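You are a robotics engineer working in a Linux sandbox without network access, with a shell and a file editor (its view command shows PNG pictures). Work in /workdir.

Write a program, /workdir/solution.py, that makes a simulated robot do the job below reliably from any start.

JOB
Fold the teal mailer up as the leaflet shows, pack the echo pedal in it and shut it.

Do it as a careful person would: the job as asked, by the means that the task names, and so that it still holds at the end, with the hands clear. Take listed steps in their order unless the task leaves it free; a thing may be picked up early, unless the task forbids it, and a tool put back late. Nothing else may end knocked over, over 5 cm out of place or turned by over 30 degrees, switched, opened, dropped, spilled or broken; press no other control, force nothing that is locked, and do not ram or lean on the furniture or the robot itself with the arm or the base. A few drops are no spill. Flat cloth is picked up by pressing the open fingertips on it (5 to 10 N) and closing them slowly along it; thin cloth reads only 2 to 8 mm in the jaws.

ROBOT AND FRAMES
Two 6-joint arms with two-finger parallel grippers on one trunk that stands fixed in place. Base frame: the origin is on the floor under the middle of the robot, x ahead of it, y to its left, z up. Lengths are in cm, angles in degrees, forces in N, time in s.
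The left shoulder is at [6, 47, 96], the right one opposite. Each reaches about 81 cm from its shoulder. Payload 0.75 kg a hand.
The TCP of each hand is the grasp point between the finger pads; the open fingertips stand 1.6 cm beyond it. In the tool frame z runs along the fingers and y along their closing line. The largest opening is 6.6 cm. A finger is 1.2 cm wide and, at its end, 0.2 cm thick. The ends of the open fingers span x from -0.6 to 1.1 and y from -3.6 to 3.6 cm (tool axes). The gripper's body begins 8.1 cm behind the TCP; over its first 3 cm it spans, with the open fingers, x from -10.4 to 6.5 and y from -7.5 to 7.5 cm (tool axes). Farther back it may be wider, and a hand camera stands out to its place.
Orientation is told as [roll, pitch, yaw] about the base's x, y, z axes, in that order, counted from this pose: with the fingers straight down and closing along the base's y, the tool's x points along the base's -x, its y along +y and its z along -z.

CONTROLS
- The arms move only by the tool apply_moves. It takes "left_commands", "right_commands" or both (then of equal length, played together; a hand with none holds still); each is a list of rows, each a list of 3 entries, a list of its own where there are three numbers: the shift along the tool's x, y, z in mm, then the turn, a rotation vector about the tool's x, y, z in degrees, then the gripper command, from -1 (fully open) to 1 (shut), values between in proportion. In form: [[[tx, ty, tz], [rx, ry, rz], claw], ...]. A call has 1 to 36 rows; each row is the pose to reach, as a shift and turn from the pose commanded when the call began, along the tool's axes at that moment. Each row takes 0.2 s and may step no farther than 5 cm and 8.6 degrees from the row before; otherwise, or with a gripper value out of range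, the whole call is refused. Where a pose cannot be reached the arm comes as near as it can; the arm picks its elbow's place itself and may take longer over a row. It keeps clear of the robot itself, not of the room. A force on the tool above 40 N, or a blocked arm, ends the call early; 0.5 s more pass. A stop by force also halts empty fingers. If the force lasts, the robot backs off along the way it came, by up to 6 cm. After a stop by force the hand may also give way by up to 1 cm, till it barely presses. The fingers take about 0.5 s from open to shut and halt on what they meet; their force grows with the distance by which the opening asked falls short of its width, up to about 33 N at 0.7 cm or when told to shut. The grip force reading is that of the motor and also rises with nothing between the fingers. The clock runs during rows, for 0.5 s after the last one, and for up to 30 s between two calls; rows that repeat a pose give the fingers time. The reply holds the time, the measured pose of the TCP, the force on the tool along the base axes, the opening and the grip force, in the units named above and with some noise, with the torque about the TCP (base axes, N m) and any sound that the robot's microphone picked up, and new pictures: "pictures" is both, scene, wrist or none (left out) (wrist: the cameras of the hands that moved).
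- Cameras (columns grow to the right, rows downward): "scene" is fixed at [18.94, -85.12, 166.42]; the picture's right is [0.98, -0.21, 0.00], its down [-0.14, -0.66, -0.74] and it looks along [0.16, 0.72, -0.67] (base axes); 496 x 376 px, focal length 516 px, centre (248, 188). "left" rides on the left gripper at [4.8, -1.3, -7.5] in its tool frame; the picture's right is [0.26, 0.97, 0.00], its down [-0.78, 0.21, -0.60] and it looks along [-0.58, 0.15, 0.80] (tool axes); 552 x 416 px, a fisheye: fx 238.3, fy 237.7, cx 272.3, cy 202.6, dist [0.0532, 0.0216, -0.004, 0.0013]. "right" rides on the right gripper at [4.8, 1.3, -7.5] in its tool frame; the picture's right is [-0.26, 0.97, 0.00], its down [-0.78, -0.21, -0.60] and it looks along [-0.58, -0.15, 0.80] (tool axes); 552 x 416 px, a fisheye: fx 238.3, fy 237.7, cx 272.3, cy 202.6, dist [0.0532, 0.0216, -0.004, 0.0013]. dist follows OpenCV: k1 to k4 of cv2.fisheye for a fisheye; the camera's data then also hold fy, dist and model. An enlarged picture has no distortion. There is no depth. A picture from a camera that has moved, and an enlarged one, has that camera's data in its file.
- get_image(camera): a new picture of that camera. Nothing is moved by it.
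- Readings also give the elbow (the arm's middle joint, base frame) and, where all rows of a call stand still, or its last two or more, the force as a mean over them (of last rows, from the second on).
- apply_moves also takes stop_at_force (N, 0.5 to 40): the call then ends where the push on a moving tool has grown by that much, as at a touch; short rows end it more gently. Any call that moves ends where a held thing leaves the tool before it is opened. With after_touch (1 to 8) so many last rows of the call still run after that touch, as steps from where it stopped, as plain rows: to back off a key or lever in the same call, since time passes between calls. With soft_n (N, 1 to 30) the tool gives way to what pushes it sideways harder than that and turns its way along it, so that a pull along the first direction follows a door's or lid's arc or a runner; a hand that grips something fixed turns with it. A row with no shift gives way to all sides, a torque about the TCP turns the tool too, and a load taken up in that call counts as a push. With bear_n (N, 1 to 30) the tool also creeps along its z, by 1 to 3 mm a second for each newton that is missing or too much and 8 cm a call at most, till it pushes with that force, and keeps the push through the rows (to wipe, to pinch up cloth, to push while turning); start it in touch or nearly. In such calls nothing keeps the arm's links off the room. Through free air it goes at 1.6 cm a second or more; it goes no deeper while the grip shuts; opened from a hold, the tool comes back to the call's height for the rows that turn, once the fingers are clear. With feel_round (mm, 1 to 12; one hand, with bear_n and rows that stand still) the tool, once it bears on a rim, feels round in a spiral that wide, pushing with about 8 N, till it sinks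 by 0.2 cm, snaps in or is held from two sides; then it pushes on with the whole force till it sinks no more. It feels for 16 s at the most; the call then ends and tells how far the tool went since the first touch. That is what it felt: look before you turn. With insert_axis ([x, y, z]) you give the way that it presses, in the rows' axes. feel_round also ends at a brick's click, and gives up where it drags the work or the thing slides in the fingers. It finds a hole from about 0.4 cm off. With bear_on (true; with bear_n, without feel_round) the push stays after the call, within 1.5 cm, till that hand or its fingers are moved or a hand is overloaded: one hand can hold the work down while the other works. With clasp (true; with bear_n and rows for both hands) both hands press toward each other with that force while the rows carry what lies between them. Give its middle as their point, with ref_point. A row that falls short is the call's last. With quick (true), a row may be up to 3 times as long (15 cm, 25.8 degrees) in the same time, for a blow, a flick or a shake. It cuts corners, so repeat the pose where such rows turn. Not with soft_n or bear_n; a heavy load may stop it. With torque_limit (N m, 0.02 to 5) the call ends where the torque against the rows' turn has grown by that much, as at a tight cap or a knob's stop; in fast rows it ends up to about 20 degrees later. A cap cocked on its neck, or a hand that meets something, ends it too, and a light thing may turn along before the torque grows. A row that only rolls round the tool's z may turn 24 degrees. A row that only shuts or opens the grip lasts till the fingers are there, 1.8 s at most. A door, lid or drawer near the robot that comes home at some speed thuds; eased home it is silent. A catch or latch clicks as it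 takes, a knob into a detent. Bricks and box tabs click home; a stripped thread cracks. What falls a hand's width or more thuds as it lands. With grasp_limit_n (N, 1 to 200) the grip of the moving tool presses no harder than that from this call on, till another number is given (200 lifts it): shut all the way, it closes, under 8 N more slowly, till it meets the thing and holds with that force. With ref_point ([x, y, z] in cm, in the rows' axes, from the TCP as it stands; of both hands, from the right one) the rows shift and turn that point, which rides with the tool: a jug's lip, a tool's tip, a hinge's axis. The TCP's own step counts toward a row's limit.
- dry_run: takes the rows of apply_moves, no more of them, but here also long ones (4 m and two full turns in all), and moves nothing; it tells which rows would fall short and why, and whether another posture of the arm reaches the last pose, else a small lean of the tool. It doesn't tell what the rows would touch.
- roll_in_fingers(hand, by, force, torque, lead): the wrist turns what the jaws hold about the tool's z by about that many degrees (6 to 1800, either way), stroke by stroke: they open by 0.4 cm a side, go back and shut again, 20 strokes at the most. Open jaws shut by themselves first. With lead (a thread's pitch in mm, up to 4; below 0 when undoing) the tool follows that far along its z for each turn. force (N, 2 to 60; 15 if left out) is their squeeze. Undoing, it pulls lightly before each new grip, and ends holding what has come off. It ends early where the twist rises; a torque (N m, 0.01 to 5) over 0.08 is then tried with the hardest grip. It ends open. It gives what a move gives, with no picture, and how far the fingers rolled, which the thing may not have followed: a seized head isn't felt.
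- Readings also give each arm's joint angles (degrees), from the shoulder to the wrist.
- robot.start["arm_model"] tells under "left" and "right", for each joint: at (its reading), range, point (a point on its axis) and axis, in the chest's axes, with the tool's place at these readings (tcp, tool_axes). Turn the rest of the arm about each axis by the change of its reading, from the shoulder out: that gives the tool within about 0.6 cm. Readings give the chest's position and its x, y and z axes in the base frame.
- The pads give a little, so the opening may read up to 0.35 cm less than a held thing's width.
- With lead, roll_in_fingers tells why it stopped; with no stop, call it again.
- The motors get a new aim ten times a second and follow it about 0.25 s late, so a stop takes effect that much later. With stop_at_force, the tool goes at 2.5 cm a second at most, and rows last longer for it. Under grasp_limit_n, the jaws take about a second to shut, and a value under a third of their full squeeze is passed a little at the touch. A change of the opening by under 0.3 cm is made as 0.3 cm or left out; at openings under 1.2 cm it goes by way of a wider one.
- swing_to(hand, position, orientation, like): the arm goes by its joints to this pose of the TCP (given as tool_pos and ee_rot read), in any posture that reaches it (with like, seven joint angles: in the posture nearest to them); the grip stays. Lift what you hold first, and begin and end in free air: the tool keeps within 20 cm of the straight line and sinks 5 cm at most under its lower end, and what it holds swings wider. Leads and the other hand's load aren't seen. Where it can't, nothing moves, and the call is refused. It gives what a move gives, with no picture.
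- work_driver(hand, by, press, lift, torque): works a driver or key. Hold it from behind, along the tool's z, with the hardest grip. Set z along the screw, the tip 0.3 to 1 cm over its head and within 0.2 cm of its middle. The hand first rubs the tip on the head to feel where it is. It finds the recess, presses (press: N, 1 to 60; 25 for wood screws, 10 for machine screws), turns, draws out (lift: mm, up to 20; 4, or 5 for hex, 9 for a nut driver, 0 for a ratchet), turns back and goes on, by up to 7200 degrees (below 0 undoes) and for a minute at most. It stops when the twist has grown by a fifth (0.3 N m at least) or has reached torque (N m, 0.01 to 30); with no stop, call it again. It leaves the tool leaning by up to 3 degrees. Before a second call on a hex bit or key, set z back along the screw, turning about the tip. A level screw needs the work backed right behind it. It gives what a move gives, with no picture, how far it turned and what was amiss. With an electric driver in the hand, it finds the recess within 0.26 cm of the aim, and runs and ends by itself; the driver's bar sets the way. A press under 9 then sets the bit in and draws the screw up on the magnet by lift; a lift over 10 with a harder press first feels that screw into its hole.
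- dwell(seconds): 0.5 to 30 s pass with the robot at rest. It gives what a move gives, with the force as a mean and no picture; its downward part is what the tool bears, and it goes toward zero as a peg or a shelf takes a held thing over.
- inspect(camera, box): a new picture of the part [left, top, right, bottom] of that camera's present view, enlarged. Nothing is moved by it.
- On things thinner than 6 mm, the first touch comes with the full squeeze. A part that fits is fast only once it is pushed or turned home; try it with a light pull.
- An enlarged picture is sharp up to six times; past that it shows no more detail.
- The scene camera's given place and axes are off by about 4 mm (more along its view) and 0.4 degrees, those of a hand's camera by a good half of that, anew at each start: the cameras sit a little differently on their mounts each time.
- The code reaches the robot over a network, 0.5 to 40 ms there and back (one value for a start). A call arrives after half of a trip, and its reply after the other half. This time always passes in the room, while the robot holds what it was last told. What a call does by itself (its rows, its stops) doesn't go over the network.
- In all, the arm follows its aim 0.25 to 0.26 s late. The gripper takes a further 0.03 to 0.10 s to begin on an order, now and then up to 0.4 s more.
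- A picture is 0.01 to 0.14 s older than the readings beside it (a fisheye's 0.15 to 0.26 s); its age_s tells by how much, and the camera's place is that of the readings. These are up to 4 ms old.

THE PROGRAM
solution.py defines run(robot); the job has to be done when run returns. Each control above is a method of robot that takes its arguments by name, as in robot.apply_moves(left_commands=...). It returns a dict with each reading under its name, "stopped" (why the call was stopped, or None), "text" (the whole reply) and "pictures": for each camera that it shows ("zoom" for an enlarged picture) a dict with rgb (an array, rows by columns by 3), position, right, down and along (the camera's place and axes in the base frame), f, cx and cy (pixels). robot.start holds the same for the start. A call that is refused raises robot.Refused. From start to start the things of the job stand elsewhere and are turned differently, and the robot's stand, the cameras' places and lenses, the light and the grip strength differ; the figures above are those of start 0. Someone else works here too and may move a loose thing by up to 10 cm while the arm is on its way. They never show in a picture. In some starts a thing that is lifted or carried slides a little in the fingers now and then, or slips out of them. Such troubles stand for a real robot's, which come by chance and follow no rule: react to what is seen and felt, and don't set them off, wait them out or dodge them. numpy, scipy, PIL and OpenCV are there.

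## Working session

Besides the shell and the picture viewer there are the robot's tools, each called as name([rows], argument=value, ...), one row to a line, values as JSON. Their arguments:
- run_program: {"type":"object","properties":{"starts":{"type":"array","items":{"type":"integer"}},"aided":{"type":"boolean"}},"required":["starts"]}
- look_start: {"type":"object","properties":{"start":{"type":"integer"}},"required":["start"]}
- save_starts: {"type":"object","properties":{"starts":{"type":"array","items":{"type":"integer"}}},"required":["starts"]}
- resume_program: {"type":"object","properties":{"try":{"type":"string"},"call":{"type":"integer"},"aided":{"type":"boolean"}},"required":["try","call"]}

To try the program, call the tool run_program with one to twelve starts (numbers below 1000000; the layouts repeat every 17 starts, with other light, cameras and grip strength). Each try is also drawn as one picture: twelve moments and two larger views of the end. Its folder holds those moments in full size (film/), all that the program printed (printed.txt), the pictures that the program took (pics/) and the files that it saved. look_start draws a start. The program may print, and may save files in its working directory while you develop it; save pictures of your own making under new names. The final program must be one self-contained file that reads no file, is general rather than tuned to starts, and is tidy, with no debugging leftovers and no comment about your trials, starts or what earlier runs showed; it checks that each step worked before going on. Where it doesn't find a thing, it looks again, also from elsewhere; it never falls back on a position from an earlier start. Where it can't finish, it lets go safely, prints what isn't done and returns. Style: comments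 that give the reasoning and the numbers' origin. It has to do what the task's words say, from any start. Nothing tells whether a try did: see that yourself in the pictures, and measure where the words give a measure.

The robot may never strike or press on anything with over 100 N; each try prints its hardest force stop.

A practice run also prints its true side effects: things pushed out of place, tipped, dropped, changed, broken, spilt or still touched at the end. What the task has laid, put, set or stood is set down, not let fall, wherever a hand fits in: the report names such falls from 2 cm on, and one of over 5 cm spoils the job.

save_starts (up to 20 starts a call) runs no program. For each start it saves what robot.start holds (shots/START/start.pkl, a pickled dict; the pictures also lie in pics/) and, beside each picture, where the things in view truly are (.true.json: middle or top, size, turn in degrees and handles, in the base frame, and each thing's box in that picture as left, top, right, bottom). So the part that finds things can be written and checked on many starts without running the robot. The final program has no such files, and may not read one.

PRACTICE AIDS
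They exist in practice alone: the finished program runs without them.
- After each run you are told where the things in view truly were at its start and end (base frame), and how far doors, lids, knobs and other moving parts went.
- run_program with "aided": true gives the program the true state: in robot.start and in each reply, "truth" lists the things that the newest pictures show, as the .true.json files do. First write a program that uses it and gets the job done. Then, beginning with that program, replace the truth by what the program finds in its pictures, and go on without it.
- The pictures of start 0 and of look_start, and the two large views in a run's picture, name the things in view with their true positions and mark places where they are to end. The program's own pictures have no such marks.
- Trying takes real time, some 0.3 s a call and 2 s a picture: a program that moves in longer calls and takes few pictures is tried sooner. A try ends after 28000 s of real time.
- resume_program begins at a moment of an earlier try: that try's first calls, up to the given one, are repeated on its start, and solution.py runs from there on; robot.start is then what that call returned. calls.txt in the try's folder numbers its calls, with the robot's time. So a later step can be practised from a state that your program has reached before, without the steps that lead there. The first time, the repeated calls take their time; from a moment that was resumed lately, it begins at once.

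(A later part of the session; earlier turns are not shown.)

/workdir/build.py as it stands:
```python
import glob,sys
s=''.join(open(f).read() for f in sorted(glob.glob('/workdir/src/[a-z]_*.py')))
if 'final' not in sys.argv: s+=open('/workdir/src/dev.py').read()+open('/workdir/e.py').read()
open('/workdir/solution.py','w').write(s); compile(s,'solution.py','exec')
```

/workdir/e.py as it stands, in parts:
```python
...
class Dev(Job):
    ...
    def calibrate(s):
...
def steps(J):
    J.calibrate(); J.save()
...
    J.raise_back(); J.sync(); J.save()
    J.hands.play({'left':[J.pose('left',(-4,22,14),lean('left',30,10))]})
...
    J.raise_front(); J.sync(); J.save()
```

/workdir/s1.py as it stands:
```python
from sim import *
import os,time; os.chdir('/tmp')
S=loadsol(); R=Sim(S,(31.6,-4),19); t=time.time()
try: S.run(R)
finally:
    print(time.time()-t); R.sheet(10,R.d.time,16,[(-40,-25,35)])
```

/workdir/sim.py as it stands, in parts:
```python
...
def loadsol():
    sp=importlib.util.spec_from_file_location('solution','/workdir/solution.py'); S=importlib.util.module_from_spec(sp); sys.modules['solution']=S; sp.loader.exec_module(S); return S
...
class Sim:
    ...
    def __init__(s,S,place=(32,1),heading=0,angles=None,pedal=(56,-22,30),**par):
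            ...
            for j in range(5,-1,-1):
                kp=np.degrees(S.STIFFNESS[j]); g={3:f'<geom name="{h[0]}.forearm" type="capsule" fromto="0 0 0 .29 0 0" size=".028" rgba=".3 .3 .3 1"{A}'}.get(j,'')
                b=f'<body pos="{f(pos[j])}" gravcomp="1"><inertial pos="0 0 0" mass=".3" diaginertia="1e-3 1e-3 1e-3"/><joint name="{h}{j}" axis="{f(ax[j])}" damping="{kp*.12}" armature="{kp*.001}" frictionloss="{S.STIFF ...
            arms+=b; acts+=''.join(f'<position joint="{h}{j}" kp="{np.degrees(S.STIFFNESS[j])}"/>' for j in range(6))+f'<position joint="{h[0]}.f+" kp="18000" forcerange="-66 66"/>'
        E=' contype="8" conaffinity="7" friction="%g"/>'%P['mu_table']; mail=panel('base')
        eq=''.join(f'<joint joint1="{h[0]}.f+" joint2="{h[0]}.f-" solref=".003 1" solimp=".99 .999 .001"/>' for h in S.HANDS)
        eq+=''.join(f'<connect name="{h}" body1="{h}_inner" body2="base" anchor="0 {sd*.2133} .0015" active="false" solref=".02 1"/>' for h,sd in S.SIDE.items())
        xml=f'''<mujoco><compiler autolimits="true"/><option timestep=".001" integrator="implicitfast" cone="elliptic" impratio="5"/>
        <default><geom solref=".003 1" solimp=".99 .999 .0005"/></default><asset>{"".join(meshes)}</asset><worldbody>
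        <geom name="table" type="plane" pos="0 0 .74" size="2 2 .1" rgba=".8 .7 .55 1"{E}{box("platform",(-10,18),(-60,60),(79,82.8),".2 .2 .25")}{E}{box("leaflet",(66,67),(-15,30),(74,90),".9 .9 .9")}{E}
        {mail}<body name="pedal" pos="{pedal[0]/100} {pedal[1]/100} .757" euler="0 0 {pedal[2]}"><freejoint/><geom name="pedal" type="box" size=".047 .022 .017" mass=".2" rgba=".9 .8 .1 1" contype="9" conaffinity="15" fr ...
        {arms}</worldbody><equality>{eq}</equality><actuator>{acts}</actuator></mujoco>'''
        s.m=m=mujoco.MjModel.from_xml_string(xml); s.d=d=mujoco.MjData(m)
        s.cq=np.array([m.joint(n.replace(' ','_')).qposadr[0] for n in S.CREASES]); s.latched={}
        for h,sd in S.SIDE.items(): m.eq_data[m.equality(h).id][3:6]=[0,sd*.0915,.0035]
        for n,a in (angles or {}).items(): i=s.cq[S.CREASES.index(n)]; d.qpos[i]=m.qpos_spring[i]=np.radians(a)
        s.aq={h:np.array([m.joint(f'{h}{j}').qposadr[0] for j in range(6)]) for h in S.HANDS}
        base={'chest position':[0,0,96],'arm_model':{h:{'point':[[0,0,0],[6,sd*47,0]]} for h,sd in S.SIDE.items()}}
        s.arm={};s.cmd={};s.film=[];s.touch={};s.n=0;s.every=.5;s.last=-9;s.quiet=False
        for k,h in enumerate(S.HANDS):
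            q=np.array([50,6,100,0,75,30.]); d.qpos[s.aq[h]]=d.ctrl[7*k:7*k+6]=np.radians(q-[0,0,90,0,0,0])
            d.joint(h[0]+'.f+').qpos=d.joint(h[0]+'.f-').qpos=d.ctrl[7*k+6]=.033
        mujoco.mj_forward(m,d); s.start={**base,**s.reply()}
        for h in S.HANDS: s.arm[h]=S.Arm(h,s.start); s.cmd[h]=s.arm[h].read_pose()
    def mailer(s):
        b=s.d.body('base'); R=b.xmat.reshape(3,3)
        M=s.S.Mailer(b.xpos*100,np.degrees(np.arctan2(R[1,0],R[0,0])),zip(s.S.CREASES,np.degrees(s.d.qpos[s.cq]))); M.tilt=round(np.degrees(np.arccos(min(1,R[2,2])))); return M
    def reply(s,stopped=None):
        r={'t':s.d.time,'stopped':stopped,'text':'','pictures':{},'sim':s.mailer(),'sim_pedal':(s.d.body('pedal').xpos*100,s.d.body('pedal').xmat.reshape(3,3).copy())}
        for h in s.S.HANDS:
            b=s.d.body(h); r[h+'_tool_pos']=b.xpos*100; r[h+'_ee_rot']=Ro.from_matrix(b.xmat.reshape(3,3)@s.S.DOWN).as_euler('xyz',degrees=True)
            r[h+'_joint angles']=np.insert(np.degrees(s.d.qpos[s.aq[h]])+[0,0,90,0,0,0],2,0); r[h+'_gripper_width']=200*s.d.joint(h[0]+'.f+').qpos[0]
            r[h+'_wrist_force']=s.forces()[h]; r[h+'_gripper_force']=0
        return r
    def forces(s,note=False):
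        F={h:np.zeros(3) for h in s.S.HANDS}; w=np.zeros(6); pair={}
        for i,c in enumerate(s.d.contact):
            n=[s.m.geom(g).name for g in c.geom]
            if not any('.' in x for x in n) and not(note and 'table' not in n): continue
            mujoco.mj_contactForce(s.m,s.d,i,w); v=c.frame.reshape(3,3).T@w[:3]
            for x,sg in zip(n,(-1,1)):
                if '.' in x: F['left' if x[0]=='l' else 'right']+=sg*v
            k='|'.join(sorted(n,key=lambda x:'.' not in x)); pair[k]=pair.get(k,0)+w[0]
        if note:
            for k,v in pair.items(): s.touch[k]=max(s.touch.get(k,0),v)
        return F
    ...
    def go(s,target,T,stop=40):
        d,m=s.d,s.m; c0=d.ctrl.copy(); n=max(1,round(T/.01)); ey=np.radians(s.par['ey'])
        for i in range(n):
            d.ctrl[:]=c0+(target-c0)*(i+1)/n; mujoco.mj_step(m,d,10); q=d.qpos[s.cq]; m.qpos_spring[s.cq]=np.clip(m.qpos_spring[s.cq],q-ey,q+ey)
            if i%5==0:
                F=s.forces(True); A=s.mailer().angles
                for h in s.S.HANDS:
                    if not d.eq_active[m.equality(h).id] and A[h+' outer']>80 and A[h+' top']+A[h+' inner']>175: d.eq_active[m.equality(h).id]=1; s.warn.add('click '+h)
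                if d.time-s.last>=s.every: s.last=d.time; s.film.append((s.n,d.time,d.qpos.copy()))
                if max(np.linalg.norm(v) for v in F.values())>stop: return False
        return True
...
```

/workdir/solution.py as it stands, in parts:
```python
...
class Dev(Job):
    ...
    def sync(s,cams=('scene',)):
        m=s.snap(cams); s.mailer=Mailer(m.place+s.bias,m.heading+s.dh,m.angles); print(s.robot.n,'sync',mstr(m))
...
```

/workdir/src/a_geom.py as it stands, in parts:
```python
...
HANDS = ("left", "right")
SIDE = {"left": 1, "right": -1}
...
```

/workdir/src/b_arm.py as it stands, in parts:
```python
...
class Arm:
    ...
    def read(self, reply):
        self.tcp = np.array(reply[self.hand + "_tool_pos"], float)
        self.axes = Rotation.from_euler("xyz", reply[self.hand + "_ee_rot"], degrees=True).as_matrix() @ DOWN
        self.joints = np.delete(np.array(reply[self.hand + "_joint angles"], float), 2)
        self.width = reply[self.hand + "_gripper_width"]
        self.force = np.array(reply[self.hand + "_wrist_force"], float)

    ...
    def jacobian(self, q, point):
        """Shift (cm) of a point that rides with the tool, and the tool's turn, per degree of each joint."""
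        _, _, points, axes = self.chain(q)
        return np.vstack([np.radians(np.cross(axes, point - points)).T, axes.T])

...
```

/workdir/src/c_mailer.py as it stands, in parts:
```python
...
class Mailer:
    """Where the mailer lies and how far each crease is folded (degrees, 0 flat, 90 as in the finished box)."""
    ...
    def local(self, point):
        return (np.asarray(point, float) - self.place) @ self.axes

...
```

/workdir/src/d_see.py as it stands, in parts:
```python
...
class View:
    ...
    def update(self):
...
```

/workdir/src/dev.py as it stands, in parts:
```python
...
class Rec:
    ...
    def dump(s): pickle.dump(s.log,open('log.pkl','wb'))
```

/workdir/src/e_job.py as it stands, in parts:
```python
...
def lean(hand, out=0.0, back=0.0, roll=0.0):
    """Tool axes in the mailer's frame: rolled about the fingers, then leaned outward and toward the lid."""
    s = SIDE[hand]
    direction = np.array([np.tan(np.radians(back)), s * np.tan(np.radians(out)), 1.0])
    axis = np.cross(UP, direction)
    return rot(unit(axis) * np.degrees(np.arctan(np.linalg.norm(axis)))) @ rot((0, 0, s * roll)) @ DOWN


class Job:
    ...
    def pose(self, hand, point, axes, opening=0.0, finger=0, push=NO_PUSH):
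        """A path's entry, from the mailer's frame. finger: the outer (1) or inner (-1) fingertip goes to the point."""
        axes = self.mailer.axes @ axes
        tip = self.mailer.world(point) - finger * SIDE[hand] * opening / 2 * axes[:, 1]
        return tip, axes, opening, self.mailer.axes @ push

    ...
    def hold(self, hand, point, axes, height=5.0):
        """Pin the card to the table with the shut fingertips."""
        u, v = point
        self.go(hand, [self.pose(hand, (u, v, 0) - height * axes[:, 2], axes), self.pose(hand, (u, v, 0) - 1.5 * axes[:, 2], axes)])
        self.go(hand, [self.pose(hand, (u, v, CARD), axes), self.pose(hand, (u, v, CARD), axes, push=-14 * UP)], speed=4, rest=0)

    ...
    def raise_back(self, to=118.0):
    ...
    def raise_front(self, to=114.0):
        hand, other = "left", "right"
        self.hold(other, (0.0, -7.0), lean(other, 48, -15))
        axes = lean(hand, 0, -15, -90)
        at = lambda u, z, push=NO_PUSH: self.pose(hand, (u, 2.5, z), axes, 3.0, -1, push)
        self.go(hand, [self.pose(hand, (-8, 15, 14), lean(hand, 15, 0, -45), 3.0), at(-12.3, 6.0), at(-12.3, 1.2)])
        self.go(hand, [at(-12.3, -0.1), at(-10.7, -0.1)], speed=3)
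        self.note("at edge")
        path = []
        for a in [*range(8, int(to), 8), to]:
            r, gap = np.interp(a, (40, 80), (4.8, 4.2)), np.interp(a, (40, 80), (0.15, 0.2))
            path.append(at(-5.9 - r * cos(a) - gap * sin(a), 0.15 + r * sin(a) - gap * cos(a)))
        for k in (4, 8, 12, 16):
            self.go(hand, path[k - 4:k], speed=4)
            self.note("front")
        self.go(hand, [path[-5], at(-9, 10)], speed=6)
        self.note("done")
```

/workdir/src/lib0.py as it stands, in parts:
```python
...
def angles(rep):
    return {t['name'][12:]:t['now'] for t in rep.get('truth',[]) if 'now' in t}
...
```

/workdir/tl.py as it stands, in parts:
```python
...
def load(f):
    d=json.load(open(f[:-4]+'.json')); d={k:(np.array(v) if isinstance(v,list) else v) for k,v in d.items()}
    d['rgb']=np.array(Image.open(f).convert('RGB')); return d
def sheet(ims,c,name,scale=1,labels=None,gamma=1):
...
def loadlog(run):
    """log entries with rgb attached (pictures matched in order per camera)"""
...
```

```bash
cd /workdir && cat > s2.py <<'EOF'
from sim import *
import os,time; os.chdir('/tmp')
S=loadsol(); R=Sim(S,(31.5,1),0); J=S.Dev(S.Rec(R)); J.calibrate()
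go=R.go
def g(t,T,stop=40):
    ok=go(t,T,stop)
    if R.n>=5:
        b=R.d.body('left'); A=b.xmat.reshape(3,3); F=R.forces()
        print(round(R.d.time,1),J.mailer.local(b.xpos*100+A@(.25,3.3,1.6)),F['left'].round(),F['right'].round(),np.degrees(R.d.ctrl[:6]-R.d.qpos[R.aq['left']]),round(R.mailer().angles['left wing']))
    if R.n>=7: raise SystemExit
    return ok
R.go=g
J.raise_back()
EOF
python3 s2.py
```

```text
   [1 t1] 
   [2 t3] 
   [3 t7] 
   [4 t9] r.f+|lid:8 r.f-|lid:8
   [5 t13] r.f+|lid:6 r.f-|lid:7
12.9 [18.53 14.34  1.17] [0. 0. 0.] [-0. -0. 13.] [ 0.06  1.59 -0.49  0.45 -0.32 -0.54] 0
13.1 [18.52 14.35  0.6 ] [0. 0. 0.] [-0. -0. 13.] [ 0.06  1.41 -0.44  0.42 -0.28 -0.52] 0
13.3 [18.53 14.35  0.15] [0. 0. 0.] [-0. -0. 13.] [ 0.06  1.39 -0.43  0.41 -0.27 -0.51] 0
13.5 [18.59 14.24  0.13] [-11.  31.  33.] [-0. -0. 13.] [ 0.61  1.45 -0.67  0.17 -0.56  0.31] 0
14.0 [18.59 14.24  0.14] [-0. -0.  0.] [-0. -0.  2.] [-0.   -0.    0.01  0.   -0.   -0.01] 0
   [6 t14] r.f+|lid:6 r.f-|lid:7 l.f+|table:33
  STOP 6 force
6 at edge [31.50 1.01 h0.0]  l[0. 0. 0.] r[0. 0. 0.]
14.2 [18.56 14.02  0.2 ] [0. 0. 0.] [-0. -0.  2.] [ 0.5   0.88 -0.68 -0.29 -0.33  0.65] 0
14.4 [18.58 13.46  0.41] [0. 0. 0.] [-0. -0.  2.] [ 0.49  1.02 -0.66 -0.29 -0.31  0.68] 0
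14.6 [18.56 12.91  0.58] [0. 0. 0.] [-0. -0.  2.] [ 0.49  1.11 -0.67 -0.3  -0.31  0.69] 0
14.8 [18.38 12.66  0.63] [0. 0. 0.] [-0. -0.  2.] [ 0.25 -1.47 -0.15 -0.45  0.22  0.68] 0
15.0 [18.41 12.46  1.22] [0. 0. 0.] [-0. -0.  2.] [ 0.26 -1.39 -0.53 -0.47  0.24  0.72] 0
15.2 [18.49 12.2   1.79] [0. 0. 0.] [-0. -0.  2.] [ 0.29 -1.33 -0.5  -0.47  0.22  0.75] 0
15.4 [18.51 11.91  2.27] [0. 0. 0.] [-0. -0.  2.] [ 0.33 -1.27 -0.54 -0.46  0.19  0.78] 0
15.6 [18.55 11.53  2.46] [0. 0. 0.] [-0. -0.  2.] [ 0.37  1.53 -0.66  0.26 -0.37  0.21] 0
15.8 [18.52 11.17  2.  ] [0. 0. 0.] [-0. -0.  1.] [ 0.37  1.49 -0.69  0.33 -0.36  0.23] 0
16.0 [18.51 10.8   1.6 ] [0. 0. 0.] [-0. -0.  1.] [ 0.37  1.48 -0.71  0.34 -0.36  0.24] 0
16.2 [18.5  10.41  1.21] [0. 0. 0.] [-0. -0.  1.] [ 0.37  1.48 -0.72  0.33 -0.35  0.25] 0
16.4 [18.5  10.03  0.82] [0. 0. 0.] [-0. -0.  1.] [ 0.37  1.49 -0.74  0.32 -0.35  0.25] 0
16.6 [18.49  9.84  0.63] [0. 0. 0.] [-0. -0.  1.] [ 0.17  1.11 -0.42  0.22 -0.2   0.21] 0
16.8 [18.49  9.83  0.63] [0. 0. 0.] [-0. -0.  1.] [ 0.02  0.06 -0.06  0.02 -0.02  0.05] 0
17.3 [18.49  9.83  0.63] [0. 0. 0.] [-0. -0.  1.] [ 0.02  0.06 -0.06  0.02 -0.02  0.05] 0
   [7 t17] l.f+|table:1 r.f+|lid:1 r.f-|lid:1
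7 wing up [31.50 1.01 h0.0]  l[-0.01 0.03 0.03] r[0. 0. 0.]
17.5 [18.49  9.83  0.63] [0. 0. 0.] [0. 0. 0.] [ 0.02  0.06 -0.06  0.02 -0.02  0.05] 0
```

```bash
cd /workdir && python3 - <<'EOF'
s=open('sim.py').read()
s=s.replace("r[h+'_wrist_force']=s.forces()[h]","r[h+'_wrist_force']=s.motor(h)")
s=s.replace("    def forces(s,note=False):","""    def motor(s,h):
        if h not in s.arm: return np.zeros(3)
        k=7*s.S.HANDS.index(h); q=np.degrees(s.d.qpos[s.aq[h]]); J=s.arm[h].jacobian(q+[0,0,90,0,0,0],s.d.body(h).xpos*100); J[:3]*=.573; J[3:]*=.1
        return -np.linalg.lstsq(J.T,s.S.STIFFNESS*(np.degrees(s.d.ctrl[k:k+6]-.12*s.d.qvel[s.aq[h]-1-(1 if s.aq[h][0]>s.m.body('pedal').jntadr[0] else 0)])-q),rcond=.02)[0][:3]
    def forces(s,note=False):""")
s=s.replace("for k,v in pair.items(): s.touch[k]=max(s.touch.get(k,0),v)","""s.lp={k:.8*s.lp.get(k,0)+.2*pair.get(k,0) for k in {*s.lp,*pair} if k in pair or s.lp[k]>.05}
            for k in pair: s.touch[k]=max(s.touch.get(k,0),s.lp[k])""")
s=s.replace("s.arm={};","s.lp={};s.arm={};").replace("if i%5==0:","if i%3==0:").replace("if max(np.linalg.norm(v) for v in F.values())>stop: return False","if i%9==0 and max(np.linalg.norm(s.motor(h)) for h in F)>stop: return False")
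s=s.replace('solref=".003 1" solimp=".99 .999 .0005"','solref=".004 1" solimp=".97 .995 .0005"')
open('sim.py','w').write(s)
EOF
python3 s1.py
```

```text
   [1 t1] 
   [2 t3] 
   [3 t6] 
   [4 t8] 
   [5 t9] l.f+|left_back_ear:2 l.f-|left_back_ear:2 r.f+|right_back_ear:2 r.f-|right_back_ear:2
   [6 t11] l.f+|left_back_ear:4 l.f-|left_back_ear:4 r.f+|right_back_ear:3 r.f-|right_back_ear:3
   [7 t12] l.f+|left_back_ear:4 l.f-|left_back_ear:4 r.f+|right_back_ear:3 r.f-|right_back_ear:3
7 sync [31.66 0.18 h4.1] 
   [8 t15] 
   [9 t16] r.f+|lid:5 r.f-|lid:6
  STOP 9 force
   [10 t19] r.f+|lid:1 r.f-|lid:1
   [11 t21] r.f+|lid:2 r.f-|lid:2 l.f+|table:16 l.f+|left_wing:4
11 at edge [31.69 0.13 h4.0]  l[0.25 0.64 0.23] r[ 0.03 -0.04 -0. ]
   [12 t24] l.f+|table:6 r.f+|lid:5 r.f-|lid:5 l.f+|left_wing:16
12 wing up [31.73 -1.50 h2.6] l.wg2 l[0.05 0.05 0.01] r[ 0.08 -0.15 0.02]
   [13 t25] r.f+|lid:0 r.f-|lid:0
   [14 t29] 
   [15 t30] r.f+|base:8 r.f-|base:8
   [16 t33] r.f+|base:7 r.f-|base:7
16 lid [31.73 -1.45 h2.6] l.wg2 l[ 0.04 0.01 -0.05] r[-0.05 -0.16 0.11]
   [17 t35] r.f+|base:7 r.f-|base:7
17 lid [31.73 -1.44 h2.6] l.wg2 l[ 0.05 -0.01 -0.02] r[-0.05 -0.16 0.11]
   [18 t37] r.f+|base:7 r.f-|base:7
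18 lid [31.73 -1.44 h2.6] l.wg2 l[ 0.08 -0.02 0.05] r[-0.05 -0.16 0.11]
   [19 t39] r.f+|base:7 r.f-|base:7
19 lid [31.73 -1.44 h2.6] l.wg2 l[ 0.04 -0.02 0.08] r[-0.05 -0.16 0.11]
   [20 t40] r.f+|base:7 r.f-|base:7
20 lid back [31.73 -1.44 h2.6] l.wg2 l[-0.07 0.01 -0.06] r[-0.05 -0.16 0.11]
   [21 t42] r.f+|base:7 r.f-|base:7
21 lid back [31.73 -1.44 h2.6] l.wg2 l[-0.08 0.01 -0.05] r[-0.05 -0.16 0.11]
   [22 t43] r.f+|base:7 r.f-|base:7
   [23 t45] r.f+|base:7 r.f-|base:7
23 done [31.46 -2.17 h3.2] l.wg2 l[ 0.04 -0.08 -0.09] r[ 0.01 0.03 -0.13]
23 sync [31.46 -2.17 h3.2] l.wg2
   [24 t49] 
   [25 t51] 
   [26 t52] 
   [27 t53] l.f+|left_outer:3 l.f-|left_outer:3 r.f+|right_outer:3 r.f-|right_outer:3
   [28 t57] l.f+|left_outer:5 l.f-|left_outer:5 r.f+|right_outer:7 r.f-|right_outer:7
   [29 t58] l.f+|left_outer:3 l.f-|left_outer:3 r.f+|right_outer:2 r.f-|right_outer:2
29 sync [36.26 0.61 h-0.1] l.wg2
   [30 t61] 
   [31 t62] r.f+|base:8 r.f-|base:8
   [32 t67] r.f+|base:7 r.f-|base:7
   [33 t68] r.f+|base:7 r.f-|base:7 l.rail|platform:14
  STOP 33 force
33 at edge [36.29 0.68 h-0.1] l.wg2 l[0. 0. 0.] r[0. 0. 0.]
   [34 t70] l.rail|platform:6 r.f+|base:1 r.f-|base:1
34 front [36.29 0.68 h-0.1] l.wg2 l[-0.02 0.  -0.04] r[0. 0. 0.]
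   [35 t71] r.f+|base:0 r.f-|base:1
35 front [36.29 0.68 h-0.1] l.wg2 l[-0.04 0.02 -0.06] r[0. 0. 0.]
   [36 t73] r.f+|base:0 r.f-|base:1
36 front [36.29 0.68 h-0.1] l.wg2 l[-0.03 0.  0. ] r[0. 0. 0.]
   [37 t75] r.f+|base:0 r.f-|base:1
37 front [36.29 0.68 h-0.1] l.wg2 l[ 0.01 -0.02 0.02] r[0. 0. 0.]
   [38 t77] r.f+|base:0 r.f-|base:1
38 done [36.29 0.68 h-0.1] l.wg2 l[ 0.05 -0.04 -0.03] r[0. 0. 0.]
38 sync [36.29 0.68 h-0.1] l.wg2
17.19713306427002
```

```bash
cd /workdir && sed -i "s/    J.drag((37,1),0,(-2,12),20,5); J.sync(); J.save()/    J.drag((38,1),0,(-2,12),20,5); J.sync(); J.save()/; s/    J.drag((31.5,1),0,(8.6,12),25,10); J.sync(); J.save()/    J.drag((31.5,1),0,(8.6,12),25,10); J.sync(); J.save()/" e.py && sed -i 's/axes = lean(hand, 0, -15, -90)/axes = lean(hand, 10, 0, -90)/' src/e_job.py && python3 build.py
```

```text
(no output)
```

run_program(starts=[10], aided=true)

```text
start 10: the program ran to its end; ended at 101 s after 64 calls; force stops 0; side effects: pedal box is still touched; picture: runs/011_start10/film.png
truly, at the start (base frame, cm): teal mailer middle [31.6, -4.0, 74.1], turned -71.0 degrees; echo pedal middle [60.5, -25.0, 76.1], turned 32.0 degrees; teal mailer inside top [32.0, -3.9, 74.3], turned -71.0 degrees; teal mailer left back ear middle [35.7, 10.2, 74.1], turned to 0.0 degrees (shut 90.0, open 0.0); teal mailer left outer wall middle [27.5, 7.9, 74.1], turned to -0.0 degrees (shut 90.0, open 0.0); teal mailer left wall top middle [26.5, 10.8, 74.1], turned to 0.0 degrees (shut 90.0, open 0.0); teal mailer left inner wall middle [25.5, 13.7, 74.1], turned to 0.0 degrees (shut 90.0, open 0.0); teal mailer left lid wing middle [44.4, 11.8, 74.1], turned to 0.0 degrees (shut 90.0, open 0.0); teal mailer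 back wall middle [39.8, -1.2, 74.1], turned to -0.0 degrees (shut 90.0, open 0.0); teal mailer lid middle [47.8, 1.6, 74.1], turned to -0.0 degrees (shut 90.0, open 0.0); teal mailer left front ear middle [19.6, 4.7, 74.1], turned to -0.0 degrees (shut 90.0, open 0.0); teal mailer right inner wall middle [37.7, -21.7, 74.1], turned to 0.0 degrees (shut 90.0, open 0.0); teal mailer right wall top middle [36.7, -18.8, 74.1], turned to 0.0 degrees (shut 90.0, open 0.0); teal mailer front wall middle [23.4, -6.8, 74.1], turned to 0.0 degrees (shut 90.0, open 0.0); teal mailer right outer wall middle [35.7, -15.9, 74.1], turned to -0.0 degrees (shut 90.0, open 0.0); teal mailer right front ear middle [27.5, -18.2, 74.1], turned to -0.0 degrees (shut 90.0, open 0.0)
truly, at the end (base frame, cm): teal mailer middle [36.9, 0.4, 74.1], turned -90.0 degrees; echo pedal middle [60.5, -25.0, 76.1], turned 32.0 degrees; teal mailer inside top [37.3, 0.4, 74.3], turned -90.0 degrees; teal mailer right outer wall middle [37.0, -12.2, 74.2], turned to 0.1 degrees (shut 90.0, open 0.0); teal mailer right wall top middle [37.0, -15.3, 74.2], turned to 0.5 degrees (shut 90.0, open 0.0); teal mailer right back ear middle [45.5, -11.6, 74.2], turned to 0.1 degrees (shut 90.0, open 0.0); teal mailer right front ear middle [28.5, -11.7, 74.2], turned to 0.1 degrees (shut 90.0, open 0.0); teal mailer right inner wall middle [37.0, -18.3, 74.2], turned to -0.0 degrees (shut 90.0, open 0.0); teal mailer front wall middle [28.3, 0.4, 74.2], turned to 0.0 degrees (shut 90.0, open 0.0); teal mailer back wall middle [45.6, 0.5, 74.1], turned to 0.0 degrees (shut 90.0, open 0.0); teal mailer left front ear middle [28.3, 12.5, 74.2], turned to 0.0 degrees (shut 90.0, open 0.0); teal mailer left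 outer wall middle [36.8, 13.0, 74.2], turned to 0.1 degrees (shut 90.0, open 0.0); teal mailer right lid wing middle [54.3, -10.2, 74.2], turned to 0.1 degrees (shut 90.0, open 0.0); teal mailer left wall top middle [36.8, 16.1, 74.2], turned to 0.3 degrees (shut 90.0, open 0.0); teal mailer lid middle [54.0, 0.5, 74.2], turned to 0.1 degrees (shut 90.0, open 0.0); teal mailer left inner wall middle [36.8, 19.1, 74.2], turned to -0.0 degrees (shut 90.0, open 0.0)
truly, parts that move: teal mailer left back ear turns from 90 (shut) to 0 (open) degrees: 0 at the start, 0 to 0.2 on the way, 0.2 at the end; teal mailer left outer wall turns from 90 (shut) to 0 (open) degrees: -0 at the start, -0 to 0.1 on the way, 0.1 at the end; teal mailer left wall top turns from 90 (shut) to 0 (open) degrees: 0 at the start, 0 to 0.3 on the way, 0.3 at the end; teal mailer left inner wall turns from 90 (shut) to 0 (open) degrees: 0 at the start, 0 to 0 on the way, -0 at the end; teal mailer left lid wing turns from 90 (shut) to 0 (open) degrees: 0 at the start, 0 to 0.2 on the way, 0.1 at the end; teal mailer back wall turns from 90 (shut) to 0 (open) degrees: -0 at the start, -0 to -0 on the way, 0 at the end; teal mailer lid turns from 90 (shut) to 0 (open) degrees: -0 at the start, -0 to 0.1 on the way, 0.1 at the end; teal mailer left front ear turns from 90 (shut) to 0 (open) degrees: -0 at the start, -0 to -0 on the way, 0 at the end
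cal 3855 3933 [ 0.21  0.11 -0.  ] 0.278207125231301
saved at call 9
15 sync [31.71 -0.37 h4.7] 
saved at call 15
20 at edge [31.72 -0.29 h4.7]  l[0.69 0.73 0.27] r[ 0.1 -0.42 0.04]
22 wing up [31.72 -0.29 h4.7]  l[-0.02 0.17 -0.09] r[ 0.09 -0.42 0.05]
27 lid [31.27 -0.71 h4.0]  l[-0.04 0.13 -0.48] r[ 0.08 -0.28 0.17]
29 lid [31.27 -0.70 h4.0]  l[ 0.13 0.03 -0.27] r[ 0.08 -0.28 0.17]
31 lid [31.27 -0.70 h3.9]  l[-0.09 0.  -0.12] r[ 0.08 -0.28 0.17]
33 lid [31.27 -0.70 h3.9]  l[0.14 0.05 0.08] r[ 0.08 -0.28 0.17]
35 lid back [31.27 -0.70 h3.9]  l[-0.02 0.1 -0.14] r[ 0.08 -0.28 0.17]
37 lid back [31.27 -0.70 h3.9]  l[-0.08 0.09 -0.13] r[ 0.08 -0.28 0.17]
40 done [30.66 -2.44 h4.7]  l[ 0.02 -0.03 0.01] r[ 0.04 0.05 -0.15]
41 sync [30.66 -2.44 h4.7] 
saved at call 41
48 sync [36.86 0.39 h0.5] 
saved at call 48
53 at edge [36.90 0.44 h0.3]  l[-0.65 -0.48 0.56] r[ 0.08 -0.28 0.15]
55 front [36.90 0.44 h0.3]  l[-0.11 0.21 -0.5 ] r[ 0.07 -0.28 0.16]
57 front [36.90 0.44 h0.4]  l[-0.24 0.14 -0.4 ] r[ 0.07 -0.28 0.16]
59 front [36.90 0.44 h0.4]  l[-0.04 0.11 -0.04] r[ 0.07 -0.3  0.16]
61 front [36.90 0.44 h0.4]  l[-0.03 0.03 -0.1 ] r[ 0.07 -0.3  0.16]
63 done [36.90 0.43 h0.4]  l[-0.03 0.2 -0.5 ] r[ 0.07 -0.3  0.16]
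64 sync [36.90 0.43 h0.4] 
saved at call 64
```

```bash
cd /workdir && python3 t2.py runs/011_start10 && python3 -c "
from tl import *
L=loadlog('runs/011_start10')
np.set_printoptions(precision=1,suppress=True)
for i in (10,11,12,13,14,17,18,19,21,25,26,50,51,52,54): print(i,L[i][0],L[i][2]['t'],L[i][2]['left_wrist_force'],L[i][2]['right_wrist_force'],L[i][2]['left_tool_pos'],L[i][2]['left_gripper_width'])
ims=[L[i][2]['pictures']['left']['file'] for i in (20,22,53,55)]
sheet(ims,2,'m1.png',gamma=.8)
"
```

```text
60
0 [ 1.92 -0.09] r 0.71 sd 0.23 0.63 ratio 2.69
1 [3.27 3.89] r 0.92 sd 0.59 2.09 ratio 3.55
2 [2.93 0.61] r 0.53 sd 0.26 1.45 ratio 5.54
3 [ 0.56 -0.13] r 0.58 sd 0.28 0.27 ratio 0.97
4 [1.65 0.01] r 0.7 sd 0.34 0.8 ratio 2.37
5 [0.06 0.  ] r 0.41 sd 0.32 0.05 ratio 0.15
10 apply_moves 26.2 [-0.2, 0.1, 0.1] [-2.5, -1.1, 0.0] [36.45, 10.95, 84.71] 0.0
11 apply_moves 27.9 [-0.1, 1.2, -0.4] [-1.4, -0.8, -0.1] [36.6, 10.91, 77.23] 0.0
12 apply_moves 29.1 [-3.3, 3.2, 7.2] [-3.7, -2.0, 7.4] [36.46, 11.03, 76.16] 0.0
13 apply_moves 31.2 [-2.2, -2.9, 5.6] [6.4, 0.9, 4.5] [40.42, 13.29, 76.18] 0.0
14 apply_moves 33.0 [1.0, -0.3, -1.7] [1.7, 1.0, -0.8] [40.67, 13.87, 83.45] 0.0
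17 apply_moves 37.5 [1.1, -1.1, -1.5] [-6.1, -3.9, 13.2] [40.69, 13.84, 83.5] 0.0
18 apply_moves 40.0 [-0.5, 0.7, 0.7] [-3.6, -3.8, 12.9] [50.07, 15.12, 79.13] 6.6
19 apply_moves 42.1 [-3.8, 7.4, 5.3] [-3.8, -2.5, 14.5] [50.79, 13.96, 78.22] 6.57
21 apply_moves 45.3 [-2.8, 0.7, 1.3] [-0.9, -0.9, 13.9] [50.39, 10.54, 78.56] 6.6
25 apply_moves 51.7 [-2.3, 0.6, 0.5] [-0.8, 0.4, 20.2] [50.43, 10.5, 78.61] 6.6
26 apply_moves 54.2 [3.3, -2.4, -1.8] [-3.3, -3.5, 19.3] [47.5, 9.14, 83.62] 6.6
50 apply_moves 85.1 [2.4, -1.9, -1.9] [0.5, 2.6, 15.5] [36.37, 13.59, 83.68] 0.0
51 apply_moves 89.2 [-2.3, 4.0, -0.6] [0.1, 2.6, 15.3] [26.1, 3.09, 76.78] 3.0
52 apply_moves 91.4 [-4.1, -1.0, 3.7] [0.1, 2.4, 15.5] [27.22, 2.59, 76.19] 3.0
54 apply_moves 93.1 [0.0, -0.4, -1.6] [-0.5, 2.3, 14.8] [28.36, 3.26, 77.8] 3.0
```

View /workdir/m1.png

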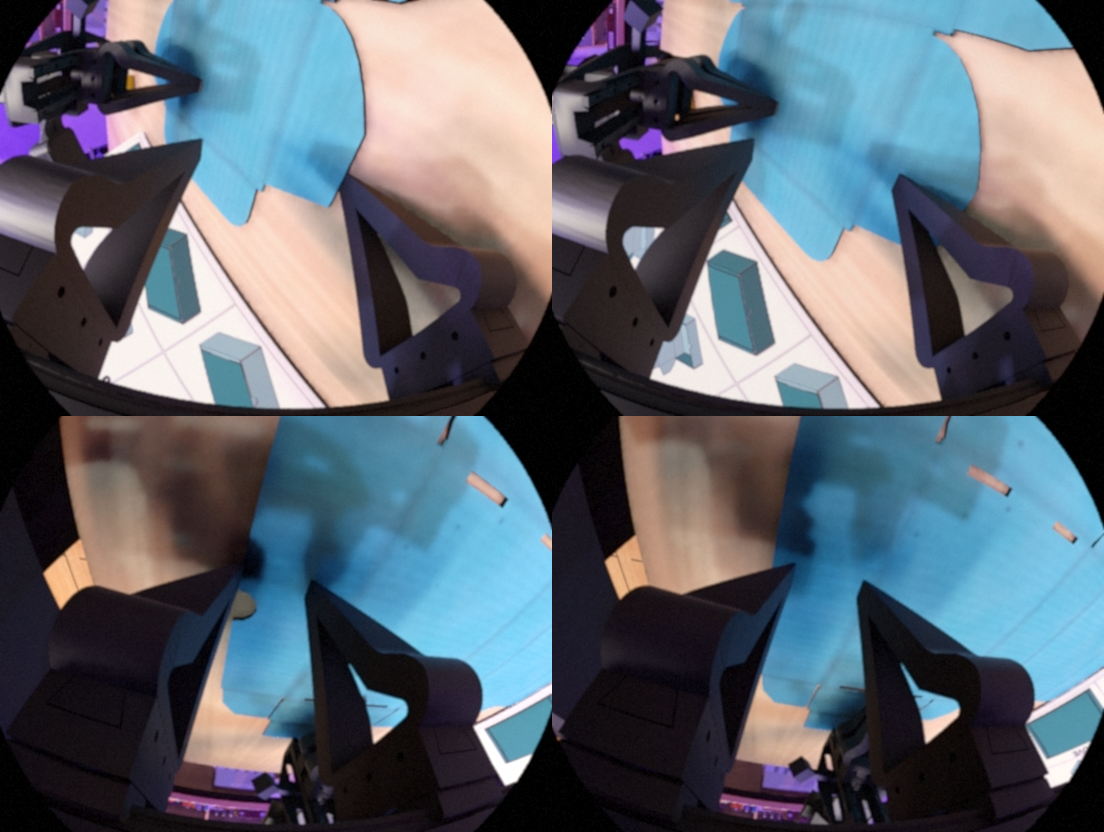

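```bash
cd /workdir && for r in 006 007 008; do echo "== $r"; sed -n '/^def run/,$p' runs/${r}_start10/solution.py | cut -c1-220; cut -c1-200 runs/${r}_start10/printed.txt | tail -22; done
```

```text
== 006
def run(robot):
    b=Bot(robot); c,M=frame(robot.start)
    def tp(p,R,off): return c+M@np.array(p,float)-M@R@np.array(off,float), M@R
    RL=rpy([-15,0,0]); w=4.; cl=1-2*w/6.6
    tipL=[.25,0,1.6]; tipR=[.25,-w/2,1.6]
    def tipnow():
        p,R=b.read('right'); return M.T@(p+R@tipR-c)
    b.go({'left':[(*tp([0,2,3],RL,tipL),1),(*tp([0,2,-1.5],RL,tipL),1)]},hold=2); b.show('left')
    for tilt in (50,30,10):
        RR=rpy([tilt,0,0]); print('TILT',tilt)
        b.move('right',*tp([0,-24,5],RR,tipR),cl);b.move('right',*tp([0,-24,2],RR,tipR),cl)
        r=b.move('right',*tp([0,-24,-1],RR,tipR),v=.3,stop_at_force=6); t0=tipnow(); print(t0)
        for dv in (2,3,3.6,4.2):
            r=b.move('right',*tp(t0+[0,dv,-.3],RR,tipR),v=.3,pictures='wrist'); print(tipnow(),r['right_wrist_force'],st(r))
        t0=t0+[0,4.2,0]
        for dv,dz in ((.2,1.5),(.8,3),(1.8,4.5)):
            r=b.move('right',*tp(t0+[0,dv,dz],RR,tipR),v=.3,pictures='wrist'); print(tipnow(),r['right_wrist_force'],st(r))
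        r=b.move('right',*tp(t0+[0,-3,5],RR,tipR),v=1,pictures='wrist'); print(tipnow(),st(r))
        if angles(r).get('right inner wall',0)>2: break
TILT 30
STOP stopped in row 9 (right hand): the force on the tool changed by as much as was asked; the commanded pose now lies on the row's line, as far along as the tool got
[  0.14 -24.19   0.49]
[  0.2  -22.46   0.52] [-8.7, -4.6, 4.5] [31.2, -2.5, 74.1] -72.0 t0   ?T,lwg,rwg
[  0.19 -21.73   0.51] [-4.8, -7.6, 8.3] [31.2, -2.5, 74.1] -72.0 t0   ?T,lwg,rwg
[  0.21 -21.12   0.51] [-5.5, -8.3, 9.3] [31.2, -2.5, 74.1] -72.0 t0   ?T,lwg,rwg
[  0.07 -20.16   0.55] [-6.0, -2.1, 2.8] [31.2, -2.5, 74.1] -72.0 t0   ?T,lwg,rwg
[ -0.38 -19.94   0.85] [-0.7, -0.2, -5.2] [31.2, -2.5, 74.1] -72.0 t0   ?T,lwg,rwg
[ -0.36 -19.38   2.39] [0.9, 0.5, -4.9] [31.2, -2.5, 74.1] -72.0 t0   ?T,lwg,rwg
[ -0.4  -18.38   3.78] [-2.1, 0.2, -5.6] [31.2, -2.5, 74.1] -72.0 t0   ?T,lwg,rwg
[  0.14 -22.85   4.79] [31.2, -2.5, 74.1] -72.0 t0   ?T,lwg,rwg
TILT 10
STOP stopped in row 10 (right hand): the force on the tool changed by as much as was asked; the commanded pose now lies on the row's line, as far along as the tool got
[  0.17 -23.95   0.16]
[ -0.06 -22.14   0.15] [-5.3, -4.5, 3.4] [31.2, -2.4, 74.1] -72.0 t0   ?T,lwg,rwg
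[  0.05 -21.12   0.18] [-7.6, -5.0, 2.4] [31.2, -2.4, 74.1] -72.0 t0   ?T,lwg,rwg
[  0.1  -20.8    0.19] [-6.0, -9.1, 8.1] [31.2, -2.4, 74.1] -72.0 t0   ?T,lwg,rwg
[  0.07 -20.36   0.2 ] [-4.4, -6.9, 4.2] [31.2, -2.4, 74.1] -72.0 t0   ?T,lwg,rwg
[ -0.64 -19.91   0.58] [-1.3, -0.7, -5.2] [31.2, -2.4, 74.1] -72.0 t0   ?T,lwg,rwg
[ -0.68 -19.36   1.93] [-1.3, -0.9, -6.7] [31.2, -2.4, 74.1] -72.0 t0   ?T,lwg,rwg
[ -0.59 -18.35   3.44] [-2.1, -1.7, -4.1] [31.2, -2.4, 74.1] -72.0 t0   ?T,lwg,rwg
[ -0.01 -22.72   4.31] [31.2, -2.4, 74.1] -72.0 t0   ?T,lwg,rwg
== 007
def run(robot):
    b=Bot(robot); c,M=frame(robot.start)
    def tp(p,R,off): return c+M@np.array(p,float)-M@R@np.array(off,float), M@R
    RL=rpy([0,0,0]); w=4.; cl=1-2*w/6.6
    tipL=[.25,0,1.6]; tipR=[.25,-w/2,1.6]
    def tipnow():
        p,R=b.read('right'); return M.T@(p+R@tipR-c)
    def log(r): print(tipnow(),r['right_wrist_force'],'L',r['left_tool_pos'],r['left_wrist_force'],st(r).split('?')[0])
    b.go({'left':[(*tp([0,3,3],RL,tipL),1),(*tp([0,3,.3],RL,tipL),1)]},hold=2); b.show('left')
    r=b.move('left',hold=6,bear_n=15,bear_on=True,pictures='wrist'); print(r['text'])
    c,M=frame(r)
    for tilt,z0 in ((50,.8),(25,.45),(0,.1)):
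        RR=rpy([tilt,0,0]); print('TILT',tilt)
        b.move('right',*tp([0,-23,5],RR,tipR),cl)
        r=b.go({'right':[(*tp([0,-23,2],RR,tipR),cl),(*tp([0,-23,z0-.3],RR,tipR),cl)]},v=1); log(r)
        t0=np.array([0,-23,z0])
        for dv in (2,2.7,3.4):
            r=b.move('right',*tp(t0+[0,dv,-.3],RR,tipR),v=.3,pictures='wrist'); log(r)
        t0=t0+[0,3.4,0]
        for dv,dz in ((.1,1.5),(.6,3),(1.6,4.5)):
            r=b.move('right',*tp(t0+[0,dv,dz],RR,tipR),v=.3,pictures='wrist'); log(r)
        r=b.move('right',*tp(t0+[0,-3,5],RR,tipR),v=1,pictures='wrist'); log(r)
        c,M=frame(r)
        if angles(r).get('right inner wall',0)>2: break
left_elbow: [18.59, 22.59, 109.42]
right_tool_pos: [38.84, -31.71, 100.65]
right_ee_rot: [-0.3, 0.5, 0.1]
right_wrist_force: [0.1, 0.9, 0.1]
right_mean force: [1.05, 0.07, 0.5]
right_torque: [0.03, 0.04, -0.02]
right_gripper_width: 6.6
right_gripper_force: 0.1
right_joint angles: [25.0, 1.8, 0.0, 98.2, -0.1, 80.7, 24.9]
right_elbow: [12.21, -44.09, 125.8]
left joints allow a turn about the tool's z of: [250.0, -90.0]
chest position: [-0.02, 0.01, 96.01]
chest axes: [[1.0, 0.0, 0.0002], [0.0, 1.0, -0.0001], [-0.0002, 0.0001, 1.0]]
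TILT 50
[ -0.42 -22.79   0.77] [-11.0, -5.9, 13.1] L [31.15, -1.37, 76.04] [-4.6, 9.8, 16.3] [31.8, -4.5, 74.1] -71.0 t0   
[  0.26 -22.05   0.77] [-0.3, -8.7, 7.3] L [31.17, -1.42, 76.03] [-3.0, 9.1, 18.4] [31.9, -4.6, 74.1] -71.0 t0   
[  0.48 -21.53   0.81] [4.0, -12.8, 13.4] L [31.16, -1.43, 76.05] [-6.0, 13.6, 16.2] [31.9, -4.6, 74.1] -71.0 t0   
[  0.72 -21.48   0.82] [3.4, -20.1, 14.9] L [31.15, -1.38, 76.05] [-5.5, 13.6, 18.6] [31.9, -4.5, 74.1] -71.0 t0   
[  0.25 -21.39   0.88] [12.5, -14.2, -5.7] L [31.17, -1.35, 76.05] [-4.3, 8.7, 17.3] [31.9, -4.5, 74.1] -71.0 t0   
[  0.33 -21.1    2.5 ] [9.7, -17.8, -1.3] L [31.18, -1.31, 76.05] [-4.3, 8.9, 16.9] [31.9, -4.5, 74.1] -71.0 t0 rW7 rI9  
[  0.36 -19.59   4.86] [5.5, -15.7, 8.5] L [31.19, -1.32, 76.05] [-3.0, 8.9, 15.7] [31.9, -4.5, 74.1] -70.0 t0 rW6 rI41  
[ -0.47 -22.36   5.15] [-5.9, 0.3, 0.5] L [31.19, -1.35, 76.05] [-1.2, 3.5, 16.7] [31.9, -4.5, 74.1] -70.0 t0 rI17  
== 008
def run(robot):
    b=Bot(robot); c,M=frame(robot.start)
    def tp(p,R,off): return c+M@np.array(p,float)-M@R@np.array(off,float), M@R
    tipR=[.25,0,1.6]; RR=rpy([45,0,0])
    def tipnow():
        p,R=b.read('right'); return M.T@(p+R@tipR-c)
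    def log(r): print(r['t'],tipnow(),r['right_wrist_force'],st(r).split('?')[0].split('t0')[-1], [l for l in r['text'].split('\n') if 'sound' in l])
    b.move('right',*tp([0,-24,5],RR,tipR),1)
    b.move('right',*tp([0,-24,.9],RR,tipR),1,v=1)
    for v,z in ((-19,1),(-16,1.2),(-22,1.2),(-14,1.2),(-12,1.5),(-20,1.5),(-10.5,2.5),(-9,3.5),(-16,3.5),(-7.5,3.5),(-6,3),(-15,4)):
        r=b.move('right',*tp([0,v,z],RR,tipR),v=1,pictures='wrist'); log(r)
    robot.dwell(seconds=10); log(robot.get_image(camera='right')|{k:v for k,v in r.items() if k!='truth'})
    r=b.move('right',*tp([0,-20,12],RR,tipR),v=2,pictures='both'); log(r)
23.7 [  0.57 -21.13   0.94] [8.0, -15.5, 1.0]  rW-1 rI13   []
25.1 [  1.02 -18.84   0.88] [12.7, -18.2, -0.5]  lO0 lfe0 lbe0 rW-1 rI13   []
26.8 [  0.04 -22.06   1.15] [-3.7, -0.4, 0.2]  lO1 lfe0 lbe0 rW-1 rI15   []
STOP stopped in row 8 (left hand): the force on the tool passed its limit at 40 N (the readings are from after the stop); the commanded pose is now the measured one
29.0 [  0.73 -18.15   0.75] [0.5, 2.1, -0.3]  F1 lO1 rW-1 rI13 rfe0 rbe1   []
30.9 [ -0.14 -12.48   1.02] [5.2, 1.0, -3.7]  F1 rW-0 rI15 rfe0 rbe1   []
33.1 [ -0.35 -20.19   1.05] [-2.5, 0.0, -1.6]  F1 rW-0 rI15 rfe0 rbe1   []
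35.6 [ -0.62 -11.28   1.47] [2.4, -1.4, -5.1]  F1 rI15 rfe0 rbe1   []
36.5 [-0.76 -9.85  2.24] [-1.0, -3.0, -4.6]  F1 rW2 rI21 rfe0 rbe1   []
38.5 [ -0.12 -16.26   2.62] [6.2, 3.2, -5.5]  F1 rW1 rI18 rfe0 rbe1   []
40.8 [-0.5  -8.16  3.08] [-3.1, -2.9, 0.3]  F1 rW0 rI18 rfe0 rbe1   []
41.8 [-0.2  -6.62  3.38] [-6.6, -4.5, 3.3]  F1 rW0 rI18 rfe0 rbe1   []
44.3 [ -0.17 -15.16   3.17] [5.1, 2.4, -5.7]  F1 rW0 rI18 rfe0 rbe1   []
44.3 [ -0.17 -15.16   3.17] [5.1, 2.4, -5.7]  F1 rW0 rI18 rfe0 rbe1   []
56.4 [ -0.43 -20.19  11.02] [-2.1, 0.5, -4.7]  F1 rW0 rI18 rfe0 rbe1   []
```

```bash
cd /workdir && python3 - <<'EOF'
s=open('e.py').read()
i=s.index('def run(robot)')
dev=s[:i]+'''    def load(s,name,n):
        d,arms,ms=pickle.load(open(f'/workdir/runs/{name}/ck{n}.pkl','rb')); d.pop('robot',None); s.__dict__.update(d)
        for h in HANDS: s.hands[h].__dict__.update(arms[h])
        s.mailer,s.tm=[Mailer(*m) for m in ms]; s.robot.n=n
    def tip(s,h,finger=0):
        p,A=s.hands[h].pose(); return s.mailer.local(p+finger*SIDE[h]*s.hands[h].width/2*A[:,1])
    def F(s,h): return (s.hands[h].force@s.mailer.axes).round().astype(int)
def run(robot):
    if 'arm_model' not in robot.start: robot.start.update({k:v for k,v in pickle.load(open('/workdir/shots/7/start.pkl','rb')).items() if k=='arm_model'})
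    robot=Rec(robot)
    try: steps(Dev(robot))
    finally: robot.dump()
'''
open('src/dev.py','a').write(dev)
EOF
cat > e.py <<'EOF'
def steps(J):
    J.load('011_start10',48); h='left'
    J.hold('right',(0,-3),lean('right',10,5))
    for out in (50,32,15):
        A=lean(h,out,5); at=lambda v,z: J.pose(h,(0,v,z),A,4.,1)
        J.go(h,[at(22,4)])
        for depth,inter in ((-.1,.8),(-.1,1.5),(-.5,.8),(-.5,1.5),(-.5,2.2)):
            J.go(h,[at(22.1,1.5)]); J.go(h,[at(22.1,depth)],speed=3); o=[J.tip(h,1),J.F(h)]
            J.go(h,[at(21.33-inter,depth)],speed=3); o+=[J.tip(h,1),J.F(h)]
            J.go(h,[at(21.33-inter,1.2)],speed=2); o+=[J.tip(h,1),J.F(h)]
            print(out,depth,inter,*o,'CAUGHT' if o[-2][1]>21.33-inter*.5 else '')
            J.go(h,[at(22.1,1.5)],speed=5)
        J.sync(('left',))
EOF
python3 build.py
```

```text
(no output)
```

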